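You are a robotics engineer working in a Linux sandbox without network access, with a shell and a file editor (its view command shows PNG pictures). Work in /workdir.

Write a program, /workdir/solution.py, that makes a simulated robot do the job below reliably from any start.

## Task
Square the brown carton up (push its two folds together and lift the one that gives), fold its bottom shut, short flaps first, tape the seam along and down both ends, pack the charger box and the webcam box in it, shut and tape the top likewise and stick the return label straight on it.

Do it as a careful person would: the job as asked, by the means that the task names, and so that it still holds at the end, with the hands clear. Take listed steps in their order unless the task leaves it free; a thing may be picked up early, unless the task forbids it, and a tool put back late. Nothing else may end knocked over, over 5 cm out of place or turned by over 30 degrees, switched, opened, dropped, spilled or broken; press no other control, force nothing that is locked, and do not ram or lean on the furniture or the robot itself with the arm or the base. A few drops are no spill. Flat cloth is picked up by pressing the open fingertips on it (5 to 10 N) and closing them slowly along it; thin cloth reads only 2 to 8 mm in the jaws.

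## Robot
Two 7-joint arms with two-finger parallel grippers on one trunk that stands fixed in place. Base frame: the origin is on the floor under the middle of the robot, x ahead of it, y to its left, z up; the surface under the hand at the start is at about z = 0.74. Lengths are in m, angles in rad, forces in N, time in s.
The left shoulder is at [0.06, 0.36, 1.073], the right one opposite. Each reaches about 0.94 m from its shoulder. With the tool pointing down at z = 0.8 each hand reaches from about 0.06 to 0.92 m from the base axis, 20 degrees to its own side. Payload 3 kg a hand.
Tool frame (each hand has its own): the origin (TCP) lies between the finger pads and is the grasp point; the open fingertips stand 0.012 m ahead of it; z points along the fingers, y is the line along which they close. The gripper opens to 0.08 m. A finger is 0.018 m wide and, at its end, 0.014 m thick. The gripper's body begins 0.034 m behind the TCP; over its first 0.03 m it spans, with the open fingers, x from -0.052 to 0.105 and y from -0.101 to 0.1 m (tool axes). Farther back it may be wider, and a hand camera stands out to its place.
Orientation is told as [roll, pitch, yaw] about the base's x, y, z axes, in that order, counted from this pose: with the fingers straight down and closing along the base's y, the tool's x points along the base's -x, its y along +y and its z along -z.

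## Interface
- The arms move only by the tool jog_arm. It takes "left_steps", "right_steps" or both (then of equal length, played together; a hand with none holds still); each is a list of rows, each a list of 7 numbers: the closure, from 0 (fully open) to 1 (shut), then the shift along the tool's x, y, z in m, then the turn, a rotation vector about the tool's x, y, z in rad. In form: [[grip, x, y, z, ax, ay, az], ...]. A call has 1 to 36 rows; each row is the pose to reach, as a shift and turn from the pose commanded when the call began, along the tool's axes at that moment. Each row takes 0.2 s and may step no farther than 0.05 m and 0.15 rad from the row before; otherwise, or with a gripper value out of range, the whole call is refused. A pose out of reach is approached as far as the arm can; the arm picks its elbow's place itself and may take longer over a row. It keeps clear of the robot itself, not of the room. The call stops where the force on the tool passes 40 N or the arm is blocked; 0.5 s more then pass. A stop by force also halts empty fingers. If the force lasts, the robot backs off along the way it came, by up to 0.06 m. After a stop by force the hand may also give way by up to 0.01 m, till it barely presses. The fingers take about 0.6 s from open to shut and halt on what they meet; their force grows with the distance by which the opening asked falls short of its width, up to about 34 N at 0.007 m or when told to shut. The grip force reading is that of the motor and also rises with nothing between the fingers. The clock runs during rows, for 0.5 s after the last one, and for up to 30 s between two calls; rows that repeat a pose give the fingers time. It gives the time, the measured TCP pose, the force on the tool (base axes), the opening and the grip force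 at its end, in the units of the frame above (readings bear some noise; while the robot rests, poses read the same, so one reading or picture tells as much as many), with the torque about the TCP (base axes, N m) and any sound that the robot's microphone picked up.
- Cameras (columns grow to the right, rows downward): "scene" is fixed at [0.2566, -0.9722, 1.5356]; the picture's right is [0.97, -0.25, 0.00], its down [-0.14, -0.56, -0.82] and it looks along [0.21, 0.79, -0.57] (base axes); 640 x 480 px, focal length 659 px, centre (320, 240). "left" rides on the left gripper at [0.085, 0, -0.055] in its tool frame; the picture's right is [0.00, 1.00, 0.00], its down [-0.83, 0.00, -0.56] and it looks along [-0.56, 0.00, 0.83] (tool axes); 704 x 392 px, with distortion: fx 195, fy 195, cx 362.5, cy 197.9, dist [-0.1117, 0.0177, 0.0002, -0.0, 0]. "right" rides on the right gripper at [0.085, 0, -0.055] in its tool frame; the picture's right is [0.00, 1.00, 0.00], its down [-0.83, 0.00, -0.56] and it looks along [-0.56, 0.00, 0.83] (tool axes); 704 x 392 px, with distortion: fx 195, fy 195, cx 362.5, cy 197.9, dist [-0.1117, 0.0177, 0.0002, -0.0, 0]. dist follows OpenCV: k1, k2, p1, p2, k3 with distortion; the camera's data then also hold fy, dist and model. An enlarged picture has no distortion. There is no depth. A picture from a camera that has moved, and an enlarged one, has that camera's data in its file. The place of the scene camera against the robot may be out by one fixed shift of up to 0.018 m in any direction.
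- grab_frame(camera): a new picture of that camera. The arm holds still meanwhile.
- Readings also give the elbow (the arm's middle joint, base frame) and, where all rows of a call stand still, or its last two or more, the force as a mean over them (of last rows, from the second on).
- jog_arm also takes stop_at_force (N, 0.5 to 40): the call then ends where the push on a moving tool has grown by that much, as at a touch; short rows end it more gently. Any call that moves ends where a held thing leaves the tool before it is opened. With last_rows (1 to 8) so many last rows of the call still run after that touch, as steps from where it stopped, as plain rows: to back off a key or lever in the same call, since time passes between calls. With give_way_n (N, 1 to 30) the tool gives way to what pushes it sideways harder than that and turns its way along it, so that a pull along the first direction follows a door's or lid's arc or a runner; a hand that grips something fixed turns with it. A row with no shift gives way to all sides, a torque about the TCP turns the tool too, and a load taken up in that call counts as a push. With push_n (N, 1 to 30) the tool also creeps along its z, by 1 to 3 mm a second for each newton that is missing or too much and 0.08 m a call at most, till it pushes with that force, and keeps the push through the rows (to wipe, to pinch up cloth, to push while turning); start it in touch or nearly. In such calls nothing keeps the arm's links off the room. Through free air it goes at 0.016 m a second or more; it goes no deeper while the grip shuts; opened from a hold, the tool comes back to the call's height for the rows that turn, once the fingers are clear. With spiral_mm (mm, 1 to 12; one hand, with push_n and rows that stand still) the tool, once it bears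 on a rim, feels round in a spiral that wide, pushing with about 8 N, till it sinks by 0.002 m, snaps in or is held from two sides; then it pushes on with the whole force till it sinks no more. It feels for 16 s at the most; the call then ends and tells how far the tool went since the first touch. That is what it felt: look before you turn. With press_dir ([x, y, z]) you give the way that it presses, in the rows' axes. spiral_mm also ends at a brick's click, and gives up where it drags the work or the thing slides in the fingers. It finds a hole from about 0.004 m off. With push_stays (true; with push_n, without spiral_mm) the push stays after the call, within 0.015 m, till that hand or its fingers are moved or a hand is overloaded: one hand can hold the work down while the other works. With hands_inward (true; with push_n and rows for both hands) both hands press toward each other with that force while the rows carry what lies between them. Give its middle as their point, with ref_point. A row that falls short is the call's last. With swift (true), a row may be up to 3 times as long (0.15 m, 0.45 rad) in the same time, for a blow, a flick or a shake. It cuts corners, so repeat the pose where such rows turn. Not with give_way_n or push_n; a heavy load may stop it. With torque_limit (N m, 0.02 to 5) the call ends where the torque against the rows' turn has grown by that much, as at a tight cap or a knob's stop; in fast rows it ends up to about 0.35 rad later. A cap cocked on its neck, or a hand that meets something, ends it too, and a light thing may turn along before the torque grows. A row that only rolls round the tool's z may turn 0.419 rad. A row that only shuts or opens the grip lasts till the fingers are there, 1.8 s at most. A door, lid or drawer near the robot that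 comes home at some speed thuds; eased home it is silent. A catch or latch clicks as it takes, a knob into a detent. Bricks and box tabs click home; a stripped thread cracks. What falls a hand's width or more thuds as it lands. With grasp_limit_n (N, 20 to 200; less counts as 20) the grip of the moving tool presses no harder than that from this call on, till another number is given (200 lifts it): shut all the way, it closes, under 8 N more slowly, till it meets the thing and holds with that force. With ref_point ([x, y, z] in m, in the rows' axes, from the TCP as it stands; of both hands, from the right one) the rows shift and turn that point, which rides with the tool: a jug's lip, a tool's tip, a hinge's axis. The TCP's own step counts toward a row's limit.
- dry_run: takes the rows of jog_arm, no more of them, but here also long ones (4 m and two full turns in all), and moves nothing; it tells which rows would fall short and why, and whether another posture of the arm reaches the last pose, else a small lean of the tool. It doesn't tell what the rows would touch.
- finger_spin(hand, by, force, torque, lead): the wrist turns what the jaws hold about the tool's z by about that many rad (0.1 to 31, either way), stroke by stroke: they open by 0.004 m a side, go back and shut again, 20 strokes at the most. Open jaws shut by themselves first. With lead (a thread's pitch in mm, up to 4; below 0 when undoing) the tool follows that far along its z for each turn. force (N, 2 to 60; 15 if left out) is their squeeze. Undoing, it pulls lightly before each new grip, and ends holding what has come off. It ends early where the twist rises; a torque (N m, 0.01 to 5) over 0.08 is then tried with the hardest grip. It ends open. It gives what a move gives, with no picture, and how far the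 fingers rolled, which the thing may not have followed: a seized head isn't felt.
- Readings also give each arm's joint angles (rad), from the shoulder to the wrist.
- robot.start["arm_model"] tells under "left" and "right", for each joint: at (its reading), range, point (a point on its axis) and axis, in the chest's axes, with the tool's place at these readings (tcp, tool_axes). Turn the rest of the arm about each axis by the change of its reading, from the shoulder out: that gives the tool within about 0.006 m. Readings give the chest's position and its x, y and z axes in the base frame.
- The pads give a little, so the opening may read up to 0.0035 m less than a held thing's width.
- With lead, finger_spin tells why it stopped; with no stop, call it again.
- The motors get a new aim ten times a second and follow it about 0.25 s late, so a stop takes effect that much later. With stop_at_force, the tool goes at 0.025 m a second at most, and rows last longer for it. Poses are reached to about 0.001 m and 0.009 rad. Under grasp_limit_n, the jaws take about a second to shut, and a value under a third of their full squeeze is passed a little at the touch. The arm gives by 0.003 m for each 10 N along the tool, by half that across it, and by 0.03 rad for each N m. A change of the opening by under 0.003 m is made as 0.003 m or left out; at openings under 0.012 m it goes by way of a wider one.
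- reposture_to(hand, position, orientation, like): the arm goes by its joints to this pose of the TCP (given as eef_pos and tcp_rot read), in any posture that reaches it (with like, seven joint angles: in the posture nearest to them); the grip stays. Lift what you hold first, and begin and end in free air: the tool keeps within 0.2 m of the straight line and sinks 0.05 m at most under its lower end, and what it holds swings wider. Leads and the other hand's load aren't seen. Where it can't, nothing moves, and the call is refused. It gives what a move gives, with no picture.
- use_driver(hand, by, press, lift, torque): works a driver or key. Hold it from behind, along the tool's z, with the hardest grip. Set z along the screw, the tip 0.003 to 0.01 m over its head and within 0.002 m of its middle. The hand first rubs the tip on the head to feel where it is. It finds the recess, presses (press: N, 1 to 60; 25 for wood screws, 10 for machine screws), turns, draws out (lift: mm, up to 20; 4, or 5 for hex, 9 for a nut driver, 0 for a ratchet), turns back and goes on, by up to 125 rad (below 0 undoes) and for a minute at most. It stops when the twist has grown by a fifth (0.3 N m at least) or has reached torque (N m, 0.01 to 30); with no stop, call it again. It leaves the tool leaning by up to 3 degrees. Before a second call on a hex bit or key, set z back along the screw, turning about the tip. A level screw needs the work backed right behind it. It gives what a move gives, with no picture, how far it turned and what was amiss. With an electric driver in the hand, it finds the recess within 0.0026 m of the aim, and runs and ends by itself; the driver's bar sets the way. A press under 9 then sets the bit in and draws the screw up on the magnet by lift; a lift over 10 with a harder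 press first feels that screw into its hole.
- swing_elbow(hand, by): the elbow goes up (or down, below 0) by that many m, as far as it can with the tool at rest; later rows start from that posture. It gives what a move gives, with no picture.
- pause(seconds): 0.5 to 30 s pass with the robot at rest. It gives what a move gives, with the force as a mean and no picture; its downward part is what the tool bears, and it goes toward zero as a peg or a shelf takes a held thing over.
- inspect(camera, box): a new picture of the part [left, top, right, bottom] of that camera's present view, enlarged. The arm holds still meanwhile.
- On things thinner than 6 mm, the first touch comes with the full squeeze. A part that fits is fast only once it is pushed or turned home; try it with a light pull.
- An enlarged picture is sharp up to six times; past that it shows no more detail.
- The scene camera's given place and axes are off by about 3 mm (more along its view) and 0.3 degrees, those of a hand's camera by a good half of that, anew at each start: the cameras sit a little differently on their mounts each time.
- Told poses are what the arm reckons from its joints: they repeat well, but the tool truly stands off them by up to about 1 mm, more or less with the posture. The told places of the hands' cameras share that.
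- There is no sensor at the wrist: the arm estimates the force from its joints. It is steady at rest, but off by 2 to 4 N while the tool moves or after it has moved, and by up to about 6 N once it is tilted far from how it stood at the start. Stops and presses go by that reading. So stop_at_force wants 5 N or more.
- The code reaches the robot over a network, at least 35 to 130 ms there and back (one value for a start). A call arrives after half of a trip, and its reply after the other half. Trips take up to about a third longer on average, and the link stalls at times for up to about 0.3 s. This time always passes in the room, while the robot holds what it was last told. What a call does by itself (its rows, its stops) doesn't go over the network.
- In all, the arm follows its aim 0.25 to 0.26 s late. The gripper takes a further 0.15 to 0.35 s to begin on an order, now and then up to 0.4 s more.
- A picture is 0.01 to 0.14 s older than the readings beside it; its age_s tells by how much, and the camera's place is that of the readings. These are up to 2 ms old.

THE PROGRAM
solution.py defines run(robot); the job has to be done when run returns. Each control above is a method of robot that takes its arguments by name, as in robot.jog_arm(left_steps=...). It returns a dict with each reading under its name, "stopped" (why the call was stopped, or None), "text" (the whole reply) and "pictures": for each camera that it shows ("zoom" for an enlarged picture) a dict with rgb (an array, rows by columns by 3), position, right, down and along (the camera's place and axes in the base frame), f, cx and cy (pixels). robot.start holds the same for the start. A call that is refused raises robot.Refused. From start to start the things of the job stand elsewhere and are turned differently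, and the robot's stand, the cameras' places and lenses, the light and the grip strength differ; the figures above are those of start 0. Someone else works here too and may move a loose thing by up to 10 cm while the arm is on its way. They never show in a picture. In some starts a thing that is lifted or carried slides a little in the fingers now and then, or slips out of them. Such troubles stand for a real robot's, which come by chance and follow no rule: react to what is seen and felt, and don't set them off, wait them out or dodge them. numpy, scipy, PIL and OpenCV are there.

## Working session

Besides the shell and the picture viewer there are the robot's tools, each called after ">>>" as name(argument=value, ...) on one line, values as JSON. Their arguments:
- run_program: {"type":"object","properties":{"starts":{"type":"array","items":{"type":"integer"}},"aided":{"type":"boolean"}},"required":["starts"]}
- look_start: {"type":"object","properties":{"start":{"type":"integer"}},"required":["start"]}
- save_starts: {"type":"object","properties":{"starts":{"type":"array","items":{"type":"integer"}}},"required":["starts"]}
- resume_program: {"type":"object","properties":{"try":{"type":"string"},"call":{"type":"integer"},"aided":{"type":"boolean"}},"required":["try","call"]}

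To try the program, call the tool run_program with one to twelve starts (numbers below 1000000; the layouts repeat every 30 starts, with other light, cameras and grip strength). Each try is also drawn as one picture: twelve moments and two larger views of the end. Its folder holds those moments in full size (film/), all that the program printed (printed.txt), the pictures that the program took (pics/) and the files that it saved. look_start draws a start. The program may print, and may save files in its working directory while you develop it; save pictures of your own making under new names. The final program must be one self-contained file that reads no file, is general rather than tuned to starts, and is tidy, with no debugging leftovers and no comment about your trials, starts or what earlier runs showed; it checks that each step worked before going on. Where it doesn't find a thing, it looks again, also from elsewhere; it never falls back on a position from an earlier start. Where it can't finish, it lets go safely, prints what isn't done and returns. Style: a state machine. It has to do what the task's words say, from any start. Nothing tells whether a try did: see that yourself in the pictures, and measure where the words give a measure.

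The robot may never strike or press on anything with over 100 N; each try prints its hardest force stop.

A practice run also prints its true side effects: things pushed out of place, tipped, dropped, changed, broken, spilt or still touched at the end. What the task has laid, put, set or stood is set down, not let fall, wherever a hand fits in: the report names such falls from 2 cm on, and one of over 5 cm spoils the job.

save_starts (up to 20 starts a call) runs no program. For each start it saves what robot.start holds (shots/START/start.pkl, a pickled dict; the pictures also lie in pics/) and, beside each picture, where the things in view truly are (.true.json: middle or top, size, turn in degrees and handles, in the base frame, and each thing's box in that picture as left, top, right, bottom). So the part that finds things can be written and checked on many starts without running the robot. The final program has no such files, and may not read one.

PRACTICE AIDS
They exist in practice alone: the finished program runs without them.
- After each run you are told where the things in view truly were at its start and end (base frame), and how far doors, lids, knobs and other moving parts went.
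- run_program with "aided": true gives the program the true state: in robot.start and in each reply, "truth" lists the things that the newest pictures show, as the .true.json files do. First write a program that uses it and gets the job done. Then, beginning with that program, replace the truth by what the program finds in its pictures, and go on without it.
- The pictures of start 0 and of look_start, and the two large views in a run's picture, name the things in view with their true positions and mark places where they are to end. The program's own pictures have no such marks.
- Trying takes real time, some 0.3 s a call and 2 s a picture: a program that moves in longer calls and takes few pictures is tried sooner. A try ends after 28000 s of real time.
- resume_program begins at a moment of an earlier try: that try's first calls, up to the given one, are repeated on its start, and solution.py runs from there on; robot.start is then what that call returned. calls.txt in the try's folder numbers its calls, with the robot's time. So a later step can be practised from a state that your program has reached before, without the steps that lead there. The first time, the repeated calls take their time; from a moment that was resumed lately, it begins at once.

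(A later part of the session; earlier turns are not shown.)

```bash
cd /workdir && ls && wc -l src/*.py
```

```text
dev
pics
runs
shots
solution.py
src
start0
tmp
   126 src/a_geo.py
   132 src/b_arm.py
   142 src/c_plan.py
   296 src/d_moves.py
    91 src/e_rig.py
   338 src/f_see.py
   143 src/g_eyes.py
   111 src/g_stroke.py
   834 src/h_job.py
  2213 total
```

```bash
cd /workdir && cat src/h_job.py
```

```text
# ---------------------------------------------------------------- the job

GUN_LEEWAY = 0.035
LYING_SHIFT = -0.028
TRIES = 4
STEPS = ('square the carton', 'fold the bottom', 'tape the bottom', *(f'pack the {name}' for name in PARCELS),
         'fold the top', 'tape the top', 'put the tape gun back', 'stick the label')

# Something for the arms to do, by any one of its options, with the carton at a (place, size)
Demand = namedtuple('Demand', 'options closure carton touched gun weight', defaults=[('carton',), False, 1.0])


class Job:
    """The state machine. Each state returns the next one, or raises Trouble.

    After trouble the hands are got clear, and the job goes on in the state that was named as the fallback.
    """

    def __init__(self, robot):
        self.rig = Rig(robot)
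        self.planner = Planner(robot.start)
        self.world = World()
        self.done = set()
        self.fallback = None
        self.load = None
        self.upright = False
        self.gun_home = None
        self.gun_grip = GUN_GRIP
        self.label_side = None
        self.packing = None
        self.work_place = None

    def run(self, state):
        setbacks = Counter()
        while state:
            self.fallback, name = state, (state.__name__, len(self.to_do))
            try:
                state = state()
            except Trouble as trouble:
                print(f'{state.__name__}: {trouble}')
                setbacks[name] += 1
                self.get_clear()
                state = self.fallback if setbacks[name] < TRIES else None
        self.leave()
        print('Not done: ' + ', '.join(self.to_do) if self.to_do else 'Done.')

    @property
    def to_do(self):
        return [step for step in STEPS if step not in self.done]

    @property
    def side(self):
        return 'top' if self.upright else 'bottom'

    @property
    def crease(self):
        return UPRIGHT if self.upright else BOTTOM_UP

    @property
    def top(self):
        return LID if self.upright else BOTTOM

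    @property
    def parcel(self):
        """The box that is to be packed next."""
        return next((name for name in PARCELS if f'pack the {name}' in self.to_do), None)

    # ------------------------------------------------------------ letting go

    def holds(self, name):
        hand, low, high = ('right', 0.015, 0.028) if name == 'tape gun' else ('left', 0.028, 0.062)
        return self.load == name and low < self.rig.width(hand) < high

    def get_clear(self):
        """Sets the carton down if it is carried, and lifts the hands off whatever they touch."""
        rig = self.rig
        if self.load == 'carton':
            rig.move(raised(rig.aim, -0.12), stride=0.005, stop_at_force=8)
            apart = 0.02 * unit(rig.aim['left'].p - rig.aim['right'].p)
            rig.move([dict(rig.aim)] * 3, closure=0.4)
            rig.move({hand: rig.aim[hand].shifted(side * apart) for hand, side in HANDS.items()}, stride=0.005)
        if self.load != 'label' and not self.holds(self.load):
            self.load = None
        for hand, loads in (('left', ('label', *PARCELS)), ('right', ('tape gun',))):
            if self.load not in loads and rig.closure[hand] > 0.6:
                rig.move([{hand: rig.aim[hand]}] * 3, closure=0.3)
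        rig.move({hand: pose.shifted(np.clip(TABLE_Z + 0.5 - pose.p[2], 0, 0.14) * Z)
                  for hand, pose in rig.aim.items()}, stride=0.015)

    def leave(self):
        """Puts down what is still held, and takes the hands away."""
        try:
            if self.holds('tape gun'):
                self.put_gun_back()
            elif self.parcel and self.holds(self.parcel):
                self.put_box_back()
            self.shape_hands(0)
            self.travel(self.planner.parked)
        except Trouble as trouble:
            print(f'leave: {trouble}')
            self.get_clear()

    # ------------------------------------------------------------ looking

    def look(self, hands=HANDS, at_gun=False):
        """Takes new views, in which the arms and the held gun count for nothing. The gun blinds the right camera."""
        postures, tools = self.rig.postures, {hand: hand_balls(self.rig.width(hand)) for hand in HANDS}
        if self.load == 'tape gun' and not at_gun:
            hands = ['left']
            tools['right'] = np.vstack([tools['right'], gun_balls(self.gun_grip)])
        balls = [self.planner.arms[hand].balls(postures[hand], tools[hand]) for hand in HANDS]
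        arms = [np.concatenate(part) for part in zip(*balls)]
        self.world.views = {hand: View(self.rig.picture(hand), arms) for hand in hands}

    def look_from(self, *lookouts):
        self.shape_hands(0, gun=self.load == 'tape gun')
        self.approach({index: [lookout] for index, lookout in enumerate(lookouts)}, self.scene(), 0.3)
        self.look()

    def find(self, name, *forms):
        """Finds a thing in the newest views, or else from other places."""
        for index in range(len(LOOKOUTS) + 1):
            if index:
                self.look_from(*LOOKOUTS[index - 1:], *LOOKOUTS[:index - 1])
            if self.world.spy(name, *forms):
                return self.world.places[name]
        raise Trouble(f'the {name} was not found')

    def look_round(self, *forms):
        """Looks at the whole table anew. Tells which of the forms (expected place, shape) the carton has."""
        self.look_from(*LOOKOUTS)
        self.find('carton', *forms)
        for name in list(self.world.places):
            if name not in ('table', 'leaflet', 'carton'):
                self.world.spy(name)
        return next(index for index, (_, shape) in enumerate(forms) if shape is self.world.shapes['carton'])

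    # ------------------------------------------------------------ getting there

    def shape_hands(self, closure, gun=False):
        """Tells the planner how wide the hands will be, and whether the gun is held."""
        self.planner.tool_balls = dict.fromkeys(HANDS, hand_balls(0.08 * (1 - closure)))
        if gun:
            self.planner.tool_balls['right'] = np.vstack([hand_balls(0.02), gun_balls(self.gun_grip)])

    def scene(self, *touched, carton=None):
        """The obstacles; what a hand holds is none."""
        blocks = {key: block for key, block in self.world.blocks(carton).items()
                  if key[0] != self.load or key[0] == 'label'}
        return Scene({key: block for key, block in blocks.items() if key[0] not in touched},
                     {key: block for key, block in blocks.items() if key[0] in touched})

    def best(self, options, scene, enough=0.75, least=0.0):
        """The option (a list of steps) with the best plan, as its key and that plan."""
        best = (None, Plan(-3.0, None, 'no way'))
        for key, steps in options.items():
            plan = self.planner.rate(steps, scene, self.planner.parked, least)
            if plan.merit > best[1].merit:
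                best, least = (key, plan), max(least, plan.merit)
            if plan.merit > enough:
                break
        return best

    def travel(self, goals):
        """Takes the arms by their joints to the goal postures, with room for a held gun or label to droop."""
        scene = self.scene()
        if self.load == 'tape gun':
            scene.avoided['table', 1] = Block.on(spot(0, 0, 0), (0.2, -1, 0), (1.2, 1, 0.07))
        elif self.load == 'label':
            self.planner.tool_balls['left'] = np.vstack([hand_balls(0), LABEL_BALLS])
        for _ in range(3):
            merit, legs = self.planner.route(goals, scene, self.rig.postures)
            if merit < 0:
                raise Trouble('there is no clear way for the arms')
            arrived = all(self.swing(hand, posture) for hand, passing in legs for posture in passing)
            if arrived and all(np.abs(self.rig.postures[hand] - goal).max() < 0.15 for hand, goal in goals.items()):
                return
        if not arrived:
            raise Trouble('the arms did not get there')

    def swing(self, hand, goal):
        """Moves an arm straight by its joints, or else only its hand along that way. Tells whether the hand arrived."""
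        arm, start = self.planner.arms[hand], self.rig.postures[hand]
        way = np.linspace(start, goal, 1 + 4 * math.ceil(np.abs(goal - start).max() / 0.7))
        for index in range(4, len(way), 4):
            if not self.rig.repose(hand, arm.pose(way[index]), way[index]):
                return not self.rig.move([{hand: arm.pose(posture)} for posture in way[index - 3:]])
        return True

    def approach(self, options, scene, enough=0.75):
        """Brings the hands to the first step of the best option, and gives its key."""
        key, plan = self.best(options, scene, enough)
        if plan.merit < 0:
            raise Trouble(f'the arms have no room ({plan.why})')
        entries = {hand: self.planner.entry(hand, goal, self.scene()) for hand, goal in plan.postures.items()}
        self.travel(entries)
        self.rig.go(options[key][0])
        return key

    def hover(self, name, options, closure, touched=()):
        """Comes over a thing for the best of options(place), until it is seen to lie there still.

        Gives its place and the key of the option.
        """
        for _ in range(4):
            place = self.world.places[name]
            self.shape_hands(closure, gun=self.load == 'tape gun')
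            key = self.approach(options(place), self.scene(name, *touched))
            hands = list(options(place)[key][0])
            self.rig.grip(closure, *hands)
            self.look(hands)
            aims = dict(self.rig.aim)
            found = self.find(name)
            far, angle = found.gap_to(place)
            if far < 0.015 and angle < 0.1 and all(aims[hand] is self.rig.aim[hand] for hand in HANDS):
                return found, key
        raise Trouble(f'the {name} does not stay where it was seen')

    def squeeze(self, step, gap, inward, force, stride):
        """Closes the hands in on the carton, from a gap, till they press with that force. Gives the gap then."""
        def pressure():
            return (self.rig.force('left') - self.rig.force('right')) @ inward / 2
        free = pressure()
        self.rig.go(step(gap), stride=0.004)
        while pressure() - free < force:
            gap -= stride
            if gap < -0.02:
                raise Trouble('the carton is not between the hands')
            self.rig.go(step(gap))
        return gap

    # ------------------------------------------------------------ choosing places

    def places_by(self, candidates, half, least_room, demands, enough, name='carton'):
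        """The first of the candidate places that is good enough, else the best; gives its merit too.

        demands(place) yields what the arms have to do there.
        """
        best = (-1.0, None)
        for place in candidates:
            others, inset = self.world.room(place, half, name)
            merit = 20 * (inset - least_room[1]) + 0.3
            if others < least_room[0] or inset < least_room[1] or merit <= best[0]:
                continue
            for demand in demands(place):
                merit = min(merit, self.merit(demand, best[0]))
                if merit <= max(best[0], 0):
                    break
            best = max(best, (merit, place), key=lambda option: option[0])
            if best[0] >= enough:
                break
        return best

    def merit(self, demand, least=0.0):
        self.shape_hands(demand.closure, demand.gun)
        scene = self.scene(*demand.touched, carton=demand.carton)
        _, plan = self.best(demand.options, scene, 0.6 / demand.weight, max(least, 0) / demand.weight)
        return demand.weight * plan.merit

    def open_places(self):
        """Places well out on the table, where the hands can roll the carton between them."""
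        table = self.world.places['table']
        places = [table @ straight(x, y, yaw) for x in (-0.15, -0.11, -0.07, -0.04)
                  for y in (-0.08, -0.04, 0, 0.04, 0.08) for yaw in {0, round(-table.yaw / 2)}]
        return sorted(places, key=lambda place: np.linalg.norm(place.p[:2] - (0.47, -0.13)) + abs(place.yaw) / 500)

    def turning(self, turnovers, *moves):
        """The demand to turn the carton over from start to end, for any one of the moves (start, end)."""
        clear = [(start, end) for start, end in moves
                 if min(self.world.room(start.toward(end, share), (SIDE, END))[0] for share in (0.3, 0.6, 1)) > 0.005]
        return Demand({(way, index): way.outline(*move) for index, move in enumerate(clear) for way in turnovers}, 0.55,
                      (moves[0][0], (SIDE, END, turnovers[0].tops[0])))

    def landing(self, turnovers):
        """Where to set the carton down after turning it: at the work place if possible. Gives merit and place."""
        start = self.world.places['carton']
        shifts = itertools.product((-0.03, 0, 0.03), np.arange(-0.024, 0.03, 0.012), (-8, 0, 8))
        places = [self.work_place, *self.open_places()[:14], *self.world.slides('carton', (SIDE, END), shifts)]
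        return self.places_by(places, (SIDE, END), (0.01, -0.005), lambda end: [self.turning(turnovers, (start, end))],
                              0.5)

    def squaring_place(self):
        """The nearest place where the hands fit beside the flat carton, and its merit."""
        shifts = itertools.product(np.arange(-0.075, 0.11, 0.025), np.arange(-0.06, 0.07, 0.01), range(-24, 25, 8))

        def demands(place):
            lying = place @ straight(0, LYING_SHIFT)
            yield Demand({0: along(place, squaring())}, 0.6, (place, FLAT), ('carton', 'table'))
            yield self.turning(STANDING_UP, *((lying, end) for end in [lying, *self.open_places()[:3]]))
        return self.places_by(self.world.slides('carton', FLAT, shifts), FLAT, (0.002, -0.04), demands, 0.4)

    def taping_demand(self, place):
        return Demand({0: along(place, taping(self.top, self.gun_grip))}, 0.35,
                      (place, (SIDE, END, self.crease + 0.055)), ('carton', 'tape gun'), gun=True)

    def can_tape(self):
        return self.merit(self.taping_demand(self.world.places['carton'])) > 0.03

    def working_place(self):
        """A place where the flaps can be folded and taped, and its merit."""
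        world, crease = self.world, self.crease
        places = [world.places['table'] @ straight(x, y, yaw) for x in (-0.19, -0.173, -0.155, -0.13)
                  for y in np.arange(-0.15, 0.12, 0.035) for yaw in (10, 0, -8, -16, -24, -32, -40)]
        places.sort(key=lambda place: np.linalg.norm(place.p[:2] - (0.39, -0.16)) + abs(place.yaw + 20) / 250)

        def demands(place):
            carton = place, (SIDE, END, crease + 0.055)
            yield self.taping_demand(place)
            yield Demand({0: along(world.places['tape gun'], taking_gun())}, 0.3, carton, ('tape gun', 'table'),
< truncated lines 312-490 >
... the fingers')
            rig.go(steps[2:-1], stride=0.015, turn=0.06)
            rig.grip(0.4, *HANDS)
            rig.go(steps[-1])
            self.world.places['carton'] = end
        return self.spread if self.upright else self.fold_short

    # ------------------------------------------------------------ states: flaps

    def flap_angles(self, place, long, short):
        """Looks at the upper flaps: gives the angles of the two long ones."""
        self.world.expect_carton(place, standing(self.upright, long, short))
        self.look()
        self.find('carton')
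        return self.world.extras['carton'][:2]

    def spread(self):
        rig = self.rig
        place, near = self.hover('carton', spreading_options, 1)
        steps = along(place, spreading(near))
        rig.go(steps[1], stride=0.02)
        rig.go(steps[2:-3], stride=0.008)
        rig.wait(6)
        rig.go(steps[-3:], stride=0.015)
        if max(self.flap_angles(place, SPREAD, UNFOLDED)) > -25:
            raise Trouble('a long flap does not stay spread')
        return self.free_box

    def fold_short(self):
        rig, crease = self.rig, self.crease
        place, lean = self.hover('carton', lambda at: short_options(at, crease), 0)
        steps = short_options(place, crease)[lean]
        rig.go(steps[1], stride=0.02)
        rig.go(steps[2:-3], stride=0.008)
        rig.wait(15)
        rig.go(steps[-3], stride=0.008)
        rig.go(steps[-2:])
        self.world.expect_carton(place, standing(self.upright, SPREAD if self.upright else UNFOLDED, LEVEL))
        return self.fold_long

    def fold_long(self):
        rig, crease = self.rig, self.crease
        place, near = self.hover('carton', lambda at: long_options(at, crease, self.upright), 1)
        steps = long_options(place, crease, self.upright)[near]
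        rig.go(steps[1], stride=0.02)
        if rig.move(steps[2:-5], stride=0.008, stop_at_force=20):
            self.fallback = self.fold_short
            raise Trouble('the short flaps are in the way of the long ones')
        rig.go(steps[-5:-3], stride=0.008)
        rig.wait(10)
        rig.go(steps[-3:], stride=0.015)
        if min(self.flap_angles(place, SPRUNG, LEVEL)) < 38:
            raise Trouble('a long flap has sprung back too far')
        self.done.add(f'fold the {self.side}')
        return self.take_gun

    # ------------------------------------------------------------ states: tape

    def grasp_gun(self):
        rig = self.rig
        place, _ = self.hover('tape gun', lambda at: {0: along(at, taking_gun())}, 0.3, ['table'])
        _, near, grip = along(place, taking_gun())
        rig.go(near)
        rig.go(grip, stride=0.008, stop_at_force=12)
        rig.grip(1, 'right')
        self.load, self.gun_grip = 'tape gun', GUN_GRIP
        if not self.holds('tape gun'):
            raise Trouble('the tape gun was not gripped')
        self.gun_home = self.gun_home or place
        return place

    def lift_gun(self, place):
        """Lifts the gun, and lays it down again if its handle is seen to slide down between the fingers."""
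        def seating():
            self.look(['right'], at_gun=True)
            return self.world.share('red', self.rig.pose('right') @ GUN_GRIP.inverse() @ HANDLE_TOP)
        over, near, _ = along(place, taking_gun())
        gripped = seating()
        for step in (near, over):
            self.rig.go(step, stride=0.015)
            if seating() < gripped / 3:
                self.rig.move(near, stride=0.005, stop_at_force=10)
                self.release_gun(place)
                raise Trouble('the tape gun slid in the fingers')

    def release_gun(self, place):
        over, near, grip = along(place, taking_gun(self.gun_grip))
        self.rig.move(grip, stride=0.005, stop_at_force=10)
        self.rig.grip(0.3, 'right')
        self.load, self.gun_grip, self.world.places['tape gun'] = None, GUN_GRIP, place
        self.rig.go([near, over])

    def beside_home(self, by):
        """The gun's own place, moved that far toward the table's right edge if there is room."""
        table = self.world.places['table']
        return self.gun_home.shifted(-np.clip((table.inverse() @ self.gun_home.p)[1] + 0.355, 0, by) * table.R[:, 1])

    def take_gun(self):
        taped = f'tape the {self.side}' in self.done
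        if not self.holds('tape gun'):
            if not taped and not self.can_tape():
                return self.bring_back
            self.lift_gun(self.grasp_gun())
        return self.put_gun_back if taped else self.check_grip

    def bring_back(self):
        """Moves the carton, its flaps folded, from where it has strayed to a place where it can be taped."""
        ways = shifting(self.top)
        self.choose_work_place()
        self.turn(ways, self.merit(self.turning(ways, (self.world.places['carton'], self.work_place))), self.work_place)
        self.look_round((self.work_place, self.world.shapes['carton']))
        if not self.can_tape():
            raise Trouble('the carton has not reached the work place')
        return self.take_gun

    def check_grip(self):
        """Measures how the gun sits in the fingers and, with the same camera, where the seam is."""
        self.fallback = self.take_gun
        options = showing_options(self.world.places['carton'], self.top)
        self.shape_hands(0, gun=True)
        _, over_carton = options[self.approach(options, self.scene())]
        self.rig.grip(0, 'left')
        self.look(['left'], at_gun=True)
        self.world.classify()
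        slip, share = locate_held_gun(self.world.views['left'], self.rig.pose('right') @ GUN_GRIP.inverse())
        if share < 0.35:
            self.fallback = self.put_gun_back
            raise Trouble('the tape gun does not sit in the fingers as it should')
        self.gun_grip = slip.inverse() @ GUN_GRIP
        self.rig.go(over_carton)
        self.look()
        self.find('carton')
        if not self.can_tape():
            self.fallback = self.put_gun_back
            raise Trouble('the carton cannot be taped where it stands')
        return self.tape

    def tape(self):
        rig, top, place = self.rig, self.top, self.world.places['carton']
        self.fallback = self.take_gun
        self.shape_hands(0.35, gun=True)
        self.approach({0: along(place, taping(top, self.gun_grip))}, self.scene('carton'))
        rig.grip(0.35, 'left')
        self.look()
        far, angle = self.find('carton').gap_to(place)
        if far > 0.02 or angle > 0.08:
            raise Trouble('the carton has been moved')
        stroke = TapeStroke(rig, place, top, self.gun_grip)
        stroke.run()
        self.world.expect_carton(stroke.place, standing(self.upright, TAPED, TAPED))
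        self.done.add(f'tape the {self.side}')
        return self.put_gun_back

    def put_gun_back(self):
        self.fallback = self.take_gun
        self.shape_hands(0.35, gun=True)
        leeways = (0, GUN_LEEWAY / 2, GUN_LEEWAY) if self.upright else (GUN_LEEWAY, 0)
        options = {by: along(self.beside_home(by), taking_gun(self.gun_grip)) for by in leeways}
        leeway = self.approach(options, self.scene('table', 'tape gun'), 0.25)
        self.rig.go(options[leeway][1])
        self.release_gun(self.beside_home(leeway))
        self.look(['right'])
        far, angle = self.find('tape gun').gap_to(self.gun_home)
        if far > 0.047 or angle > 0.35:
            raise Trouble('the tape gun does not lie in its place')
        if f'tape the {self.side}' not in self.done:
            return self.take_gun
        if self.upright:
            self.done.add('put the tape gun back')
        return self.check_tape

    def check_tape(self):
        self.hover('carton', lambda at: {turn: [placed(at, over_ends(self.top, turn))] for turn in (0, 20, -20)}, 0)
        if not self.world.taped(self.top):
            self.done -= {f'tape the {self.side}', 'put the tape gun back'}
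            self.fallback = self.take_gun
            raise Trouble('the tape does not cover the seam and both ends')
        return self.take_label if self.upright else self.turn_over

    # ------------------------------------------------------------ states: packing

    def packing_options(self, place):
        box, carton = PARCELS[self.parcel], self.world.places['carton']
        return {(turn, facing): box.packing(place, turn, carton, facing) for facing in (-1, 1) for turn in (0, 180)}

    def roomy_packing_options(self, place):
        """Those in which the hand keeps off the carton as it takes the box."""
        carton, balls = self.world.blocks()['carton', 0], hand_balls(0.08)
        return {key: steps for key, steps in self.packing_options(place).items()
                if carton.clearance(steps[1]['left'] @ balls[:, :3], balls[:, 3]) > 0.012}

    def drawing_options(self, start, end):
        return {turn: PARCELS[self.parcel].drawing(start, end, turn) for turn in range(0, 360, 45)}

    def free_box(self):
        """Draws the next box away from its neighbours if the hand would not fit round it."""
        rig, name = self.rig, self.parcel
        merit, end = self.taking_place()
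        if merit <= 0:
            self.fallback = self.check_box
            raise Trouble(f'there is no room round the {name}')
        if self.world.places[name].gap_to(end) > (1e-6, 1e-6):
            start, turn = self.hover(name, lambda at: self.drawing_options(at, end), 0.7)
            _, near, *drawn, away = self.drawing_options(start, end)[turn]
            rig.go(near)
            rig.go(drawn, stride=0.005, turn=0.04)
            rig.go(away, stride=0.02)
            self.world.places[name] = end
        return self.take_box

    def take_box(self):
        rig, name = self.rig, self.parcel
        self.fallback = self.check_box
        place, self.packing = self.hover(name, self.roomy_packing_options, 0.08, ['table', 'carton'])
        _, take, lifted, over, leave = self.packing_options(place)[self.packing]
        rig.go(raised(take, 0.04))
        rig.go(take, stride=0.008, stop_at_force=12)
        rig.grip(1, 'left')
        self.load = name
        if not self.holds(name):
            raise Trouble(f'the {name} was not gripped')
        rig.go(raised(take, 0.03), stride=0.01)
        rig.go(lifted)
        return self.stow_box

    def stow_box(self):
        rig, name = self.rig, self.parcel
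        self.fallback = self.check_box
        *_, over, leave = self.packing_options(self.world.places[name])[self.packing]
        rig.go(over)
        rig.go(raised(leave, 0.03), stride=0.015)
        rig.move(leave, stride=0.004, stop_at_force=12)
        rig.grip(0.1, 'left')
        self.load = None
        rig.go(over, stride=0.02)
        return self.check_box

    def check_box(self):
        """Sees where the box has ended up: in the hand still, in the carton, or on the table."""
        world, name = self.world, self.parcel
        if self.holds(name):
            return self.stow_box
        self.look_round((world.places['carton'], world.shapes['carton']))
        if world.share(PARCELS[name].shaded, world.places['carton'] @ plate(-0.06, 0.06, -0.095, 0.095, 0.1)) < 0.05:
            self.fallback = self.free_box
            raise Trouble(f'the {name} is not in the carton')
        del world.places[name]
        self.done.add(f'pack the {name}')
        return self.free_box if self.parcel else self.fold_short

    def put_box_back(self):
        _, take, lifted, _, _ = self.packing_options(self.world.places[self.parcel])[self.packing]
        self.rig.go(lifted)
        self.rig.move(take, stride=0.005, stop_at_force=7)
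        self.rig.grip(0.08, 'left')
        self.load = None
        self.rig.go(lifted)

    # ------------------------------------------------------------ states: label

    def take_label(self):
        rig = self.rig
        place, self.label_side = self.hover('label', peeling_options, 0.62, ['table'])
        steps = along(place, peeling(self.label_side))
        rig.go(steps[1], stride=0.02)
        rig.go(steps[2], stride=0.01)
        rig.go([raised(steps[2], 0.004)] * 4, closure=1)
        self.load = 'label'
        rig.move(steps[3:], stride=0.006)
        self.look(['left'])
        if self.world.share('white', place @ LABEL_FACE) > 0.3:
            self.load = None
            raise Trouble('the label is still on the feeder')
        self.world.shapes['label'] = FEEDER
        return self.stick_label

    def stick_label(self):
        rig, side = self.rig, self.label_side
        place, across = self.hover('carton', lambda at: labelling_options(at, side), 1)
        twist, clearness = locate_held_label(self.world.views['right'], rig.pose('left'))
        if clearness > 0.55 and abs(twist) > 5:
            place, across = self.hover('carton', lambda at: labelling_options(at, side, twist), 1)
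        else:
            twist = 0.0
        *lay, press, slide_off, away = labelling_options(place, side, twist)[across]
        rig.go(lay[1], stride=0.015)
        rig.go(lay[2:], stride=0.005)
        rig.move(press, stride=0.005, stop_at_force=15)
        rig.grip(0.85, 'left')
        self.load = None
        rig.go(slide_off, stride=0.004)
        rig.go(away, stride=0.015)
        self.fallback = self.check_label
        for closure in (1, 0.5):
            rig.go([placed(place, {'right': dabbing(across, -0.048, 0.02, 5)})] * 4, closure=closure)
            for where in np.linspace(-0.048, 0.048, 6):
                rig.move(along(place, smoothing(across, where)), stride=0.004, turn=0.05)
        rig.go(raised({'right': rig.aim['right']}, 0.1))
        return self.check_label

    def check_label(self):
        self.look_from(*LOOKOUTS)
        self.find('carton')
        turn = self.world.label_on_lid()
        if turn is None:
            self.fallback = self.stick_label
            raise Trouble('the label is not on the lid')
        if abs(turn) > 8:
            self.fallback = None
            raise Trouble(f'the label is stuck on {turn:.0f} degrees askew')
        self.done.add('stick the label')
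        return None


def along(place, steps):
    return [placed(place, step) for step in steps]


def short_options(place, crease):
    return {lean: along(place, short_fold(crease, lean)) for lean in (0, 15)}


def long_options(place, crease, spread):
    return {near: along(place, long_fold(crease, spread, near)) for near in HANDS}


def showing_options(place, top):
    return {way: along(place, showing_gun(top, *way)) for way in ((-0.12, 60), (-0.08, 45), (-0.12, 30), (-0.02, 30))}


def spreading_options(place):
    return {near: along(place, spreading(near)) for near in HANDS}


def peeling_options(place):
    return {side: along(place, peeling(side)) for side in (1, -1)}


def labelling_options(place, side, twist=0.0):
    return {across: along(place, labelling(across, side, twist)) for across in (0.031, -0.031)}


def run(robot):
    job = Job(robot)
    job.run(job.survey)
```

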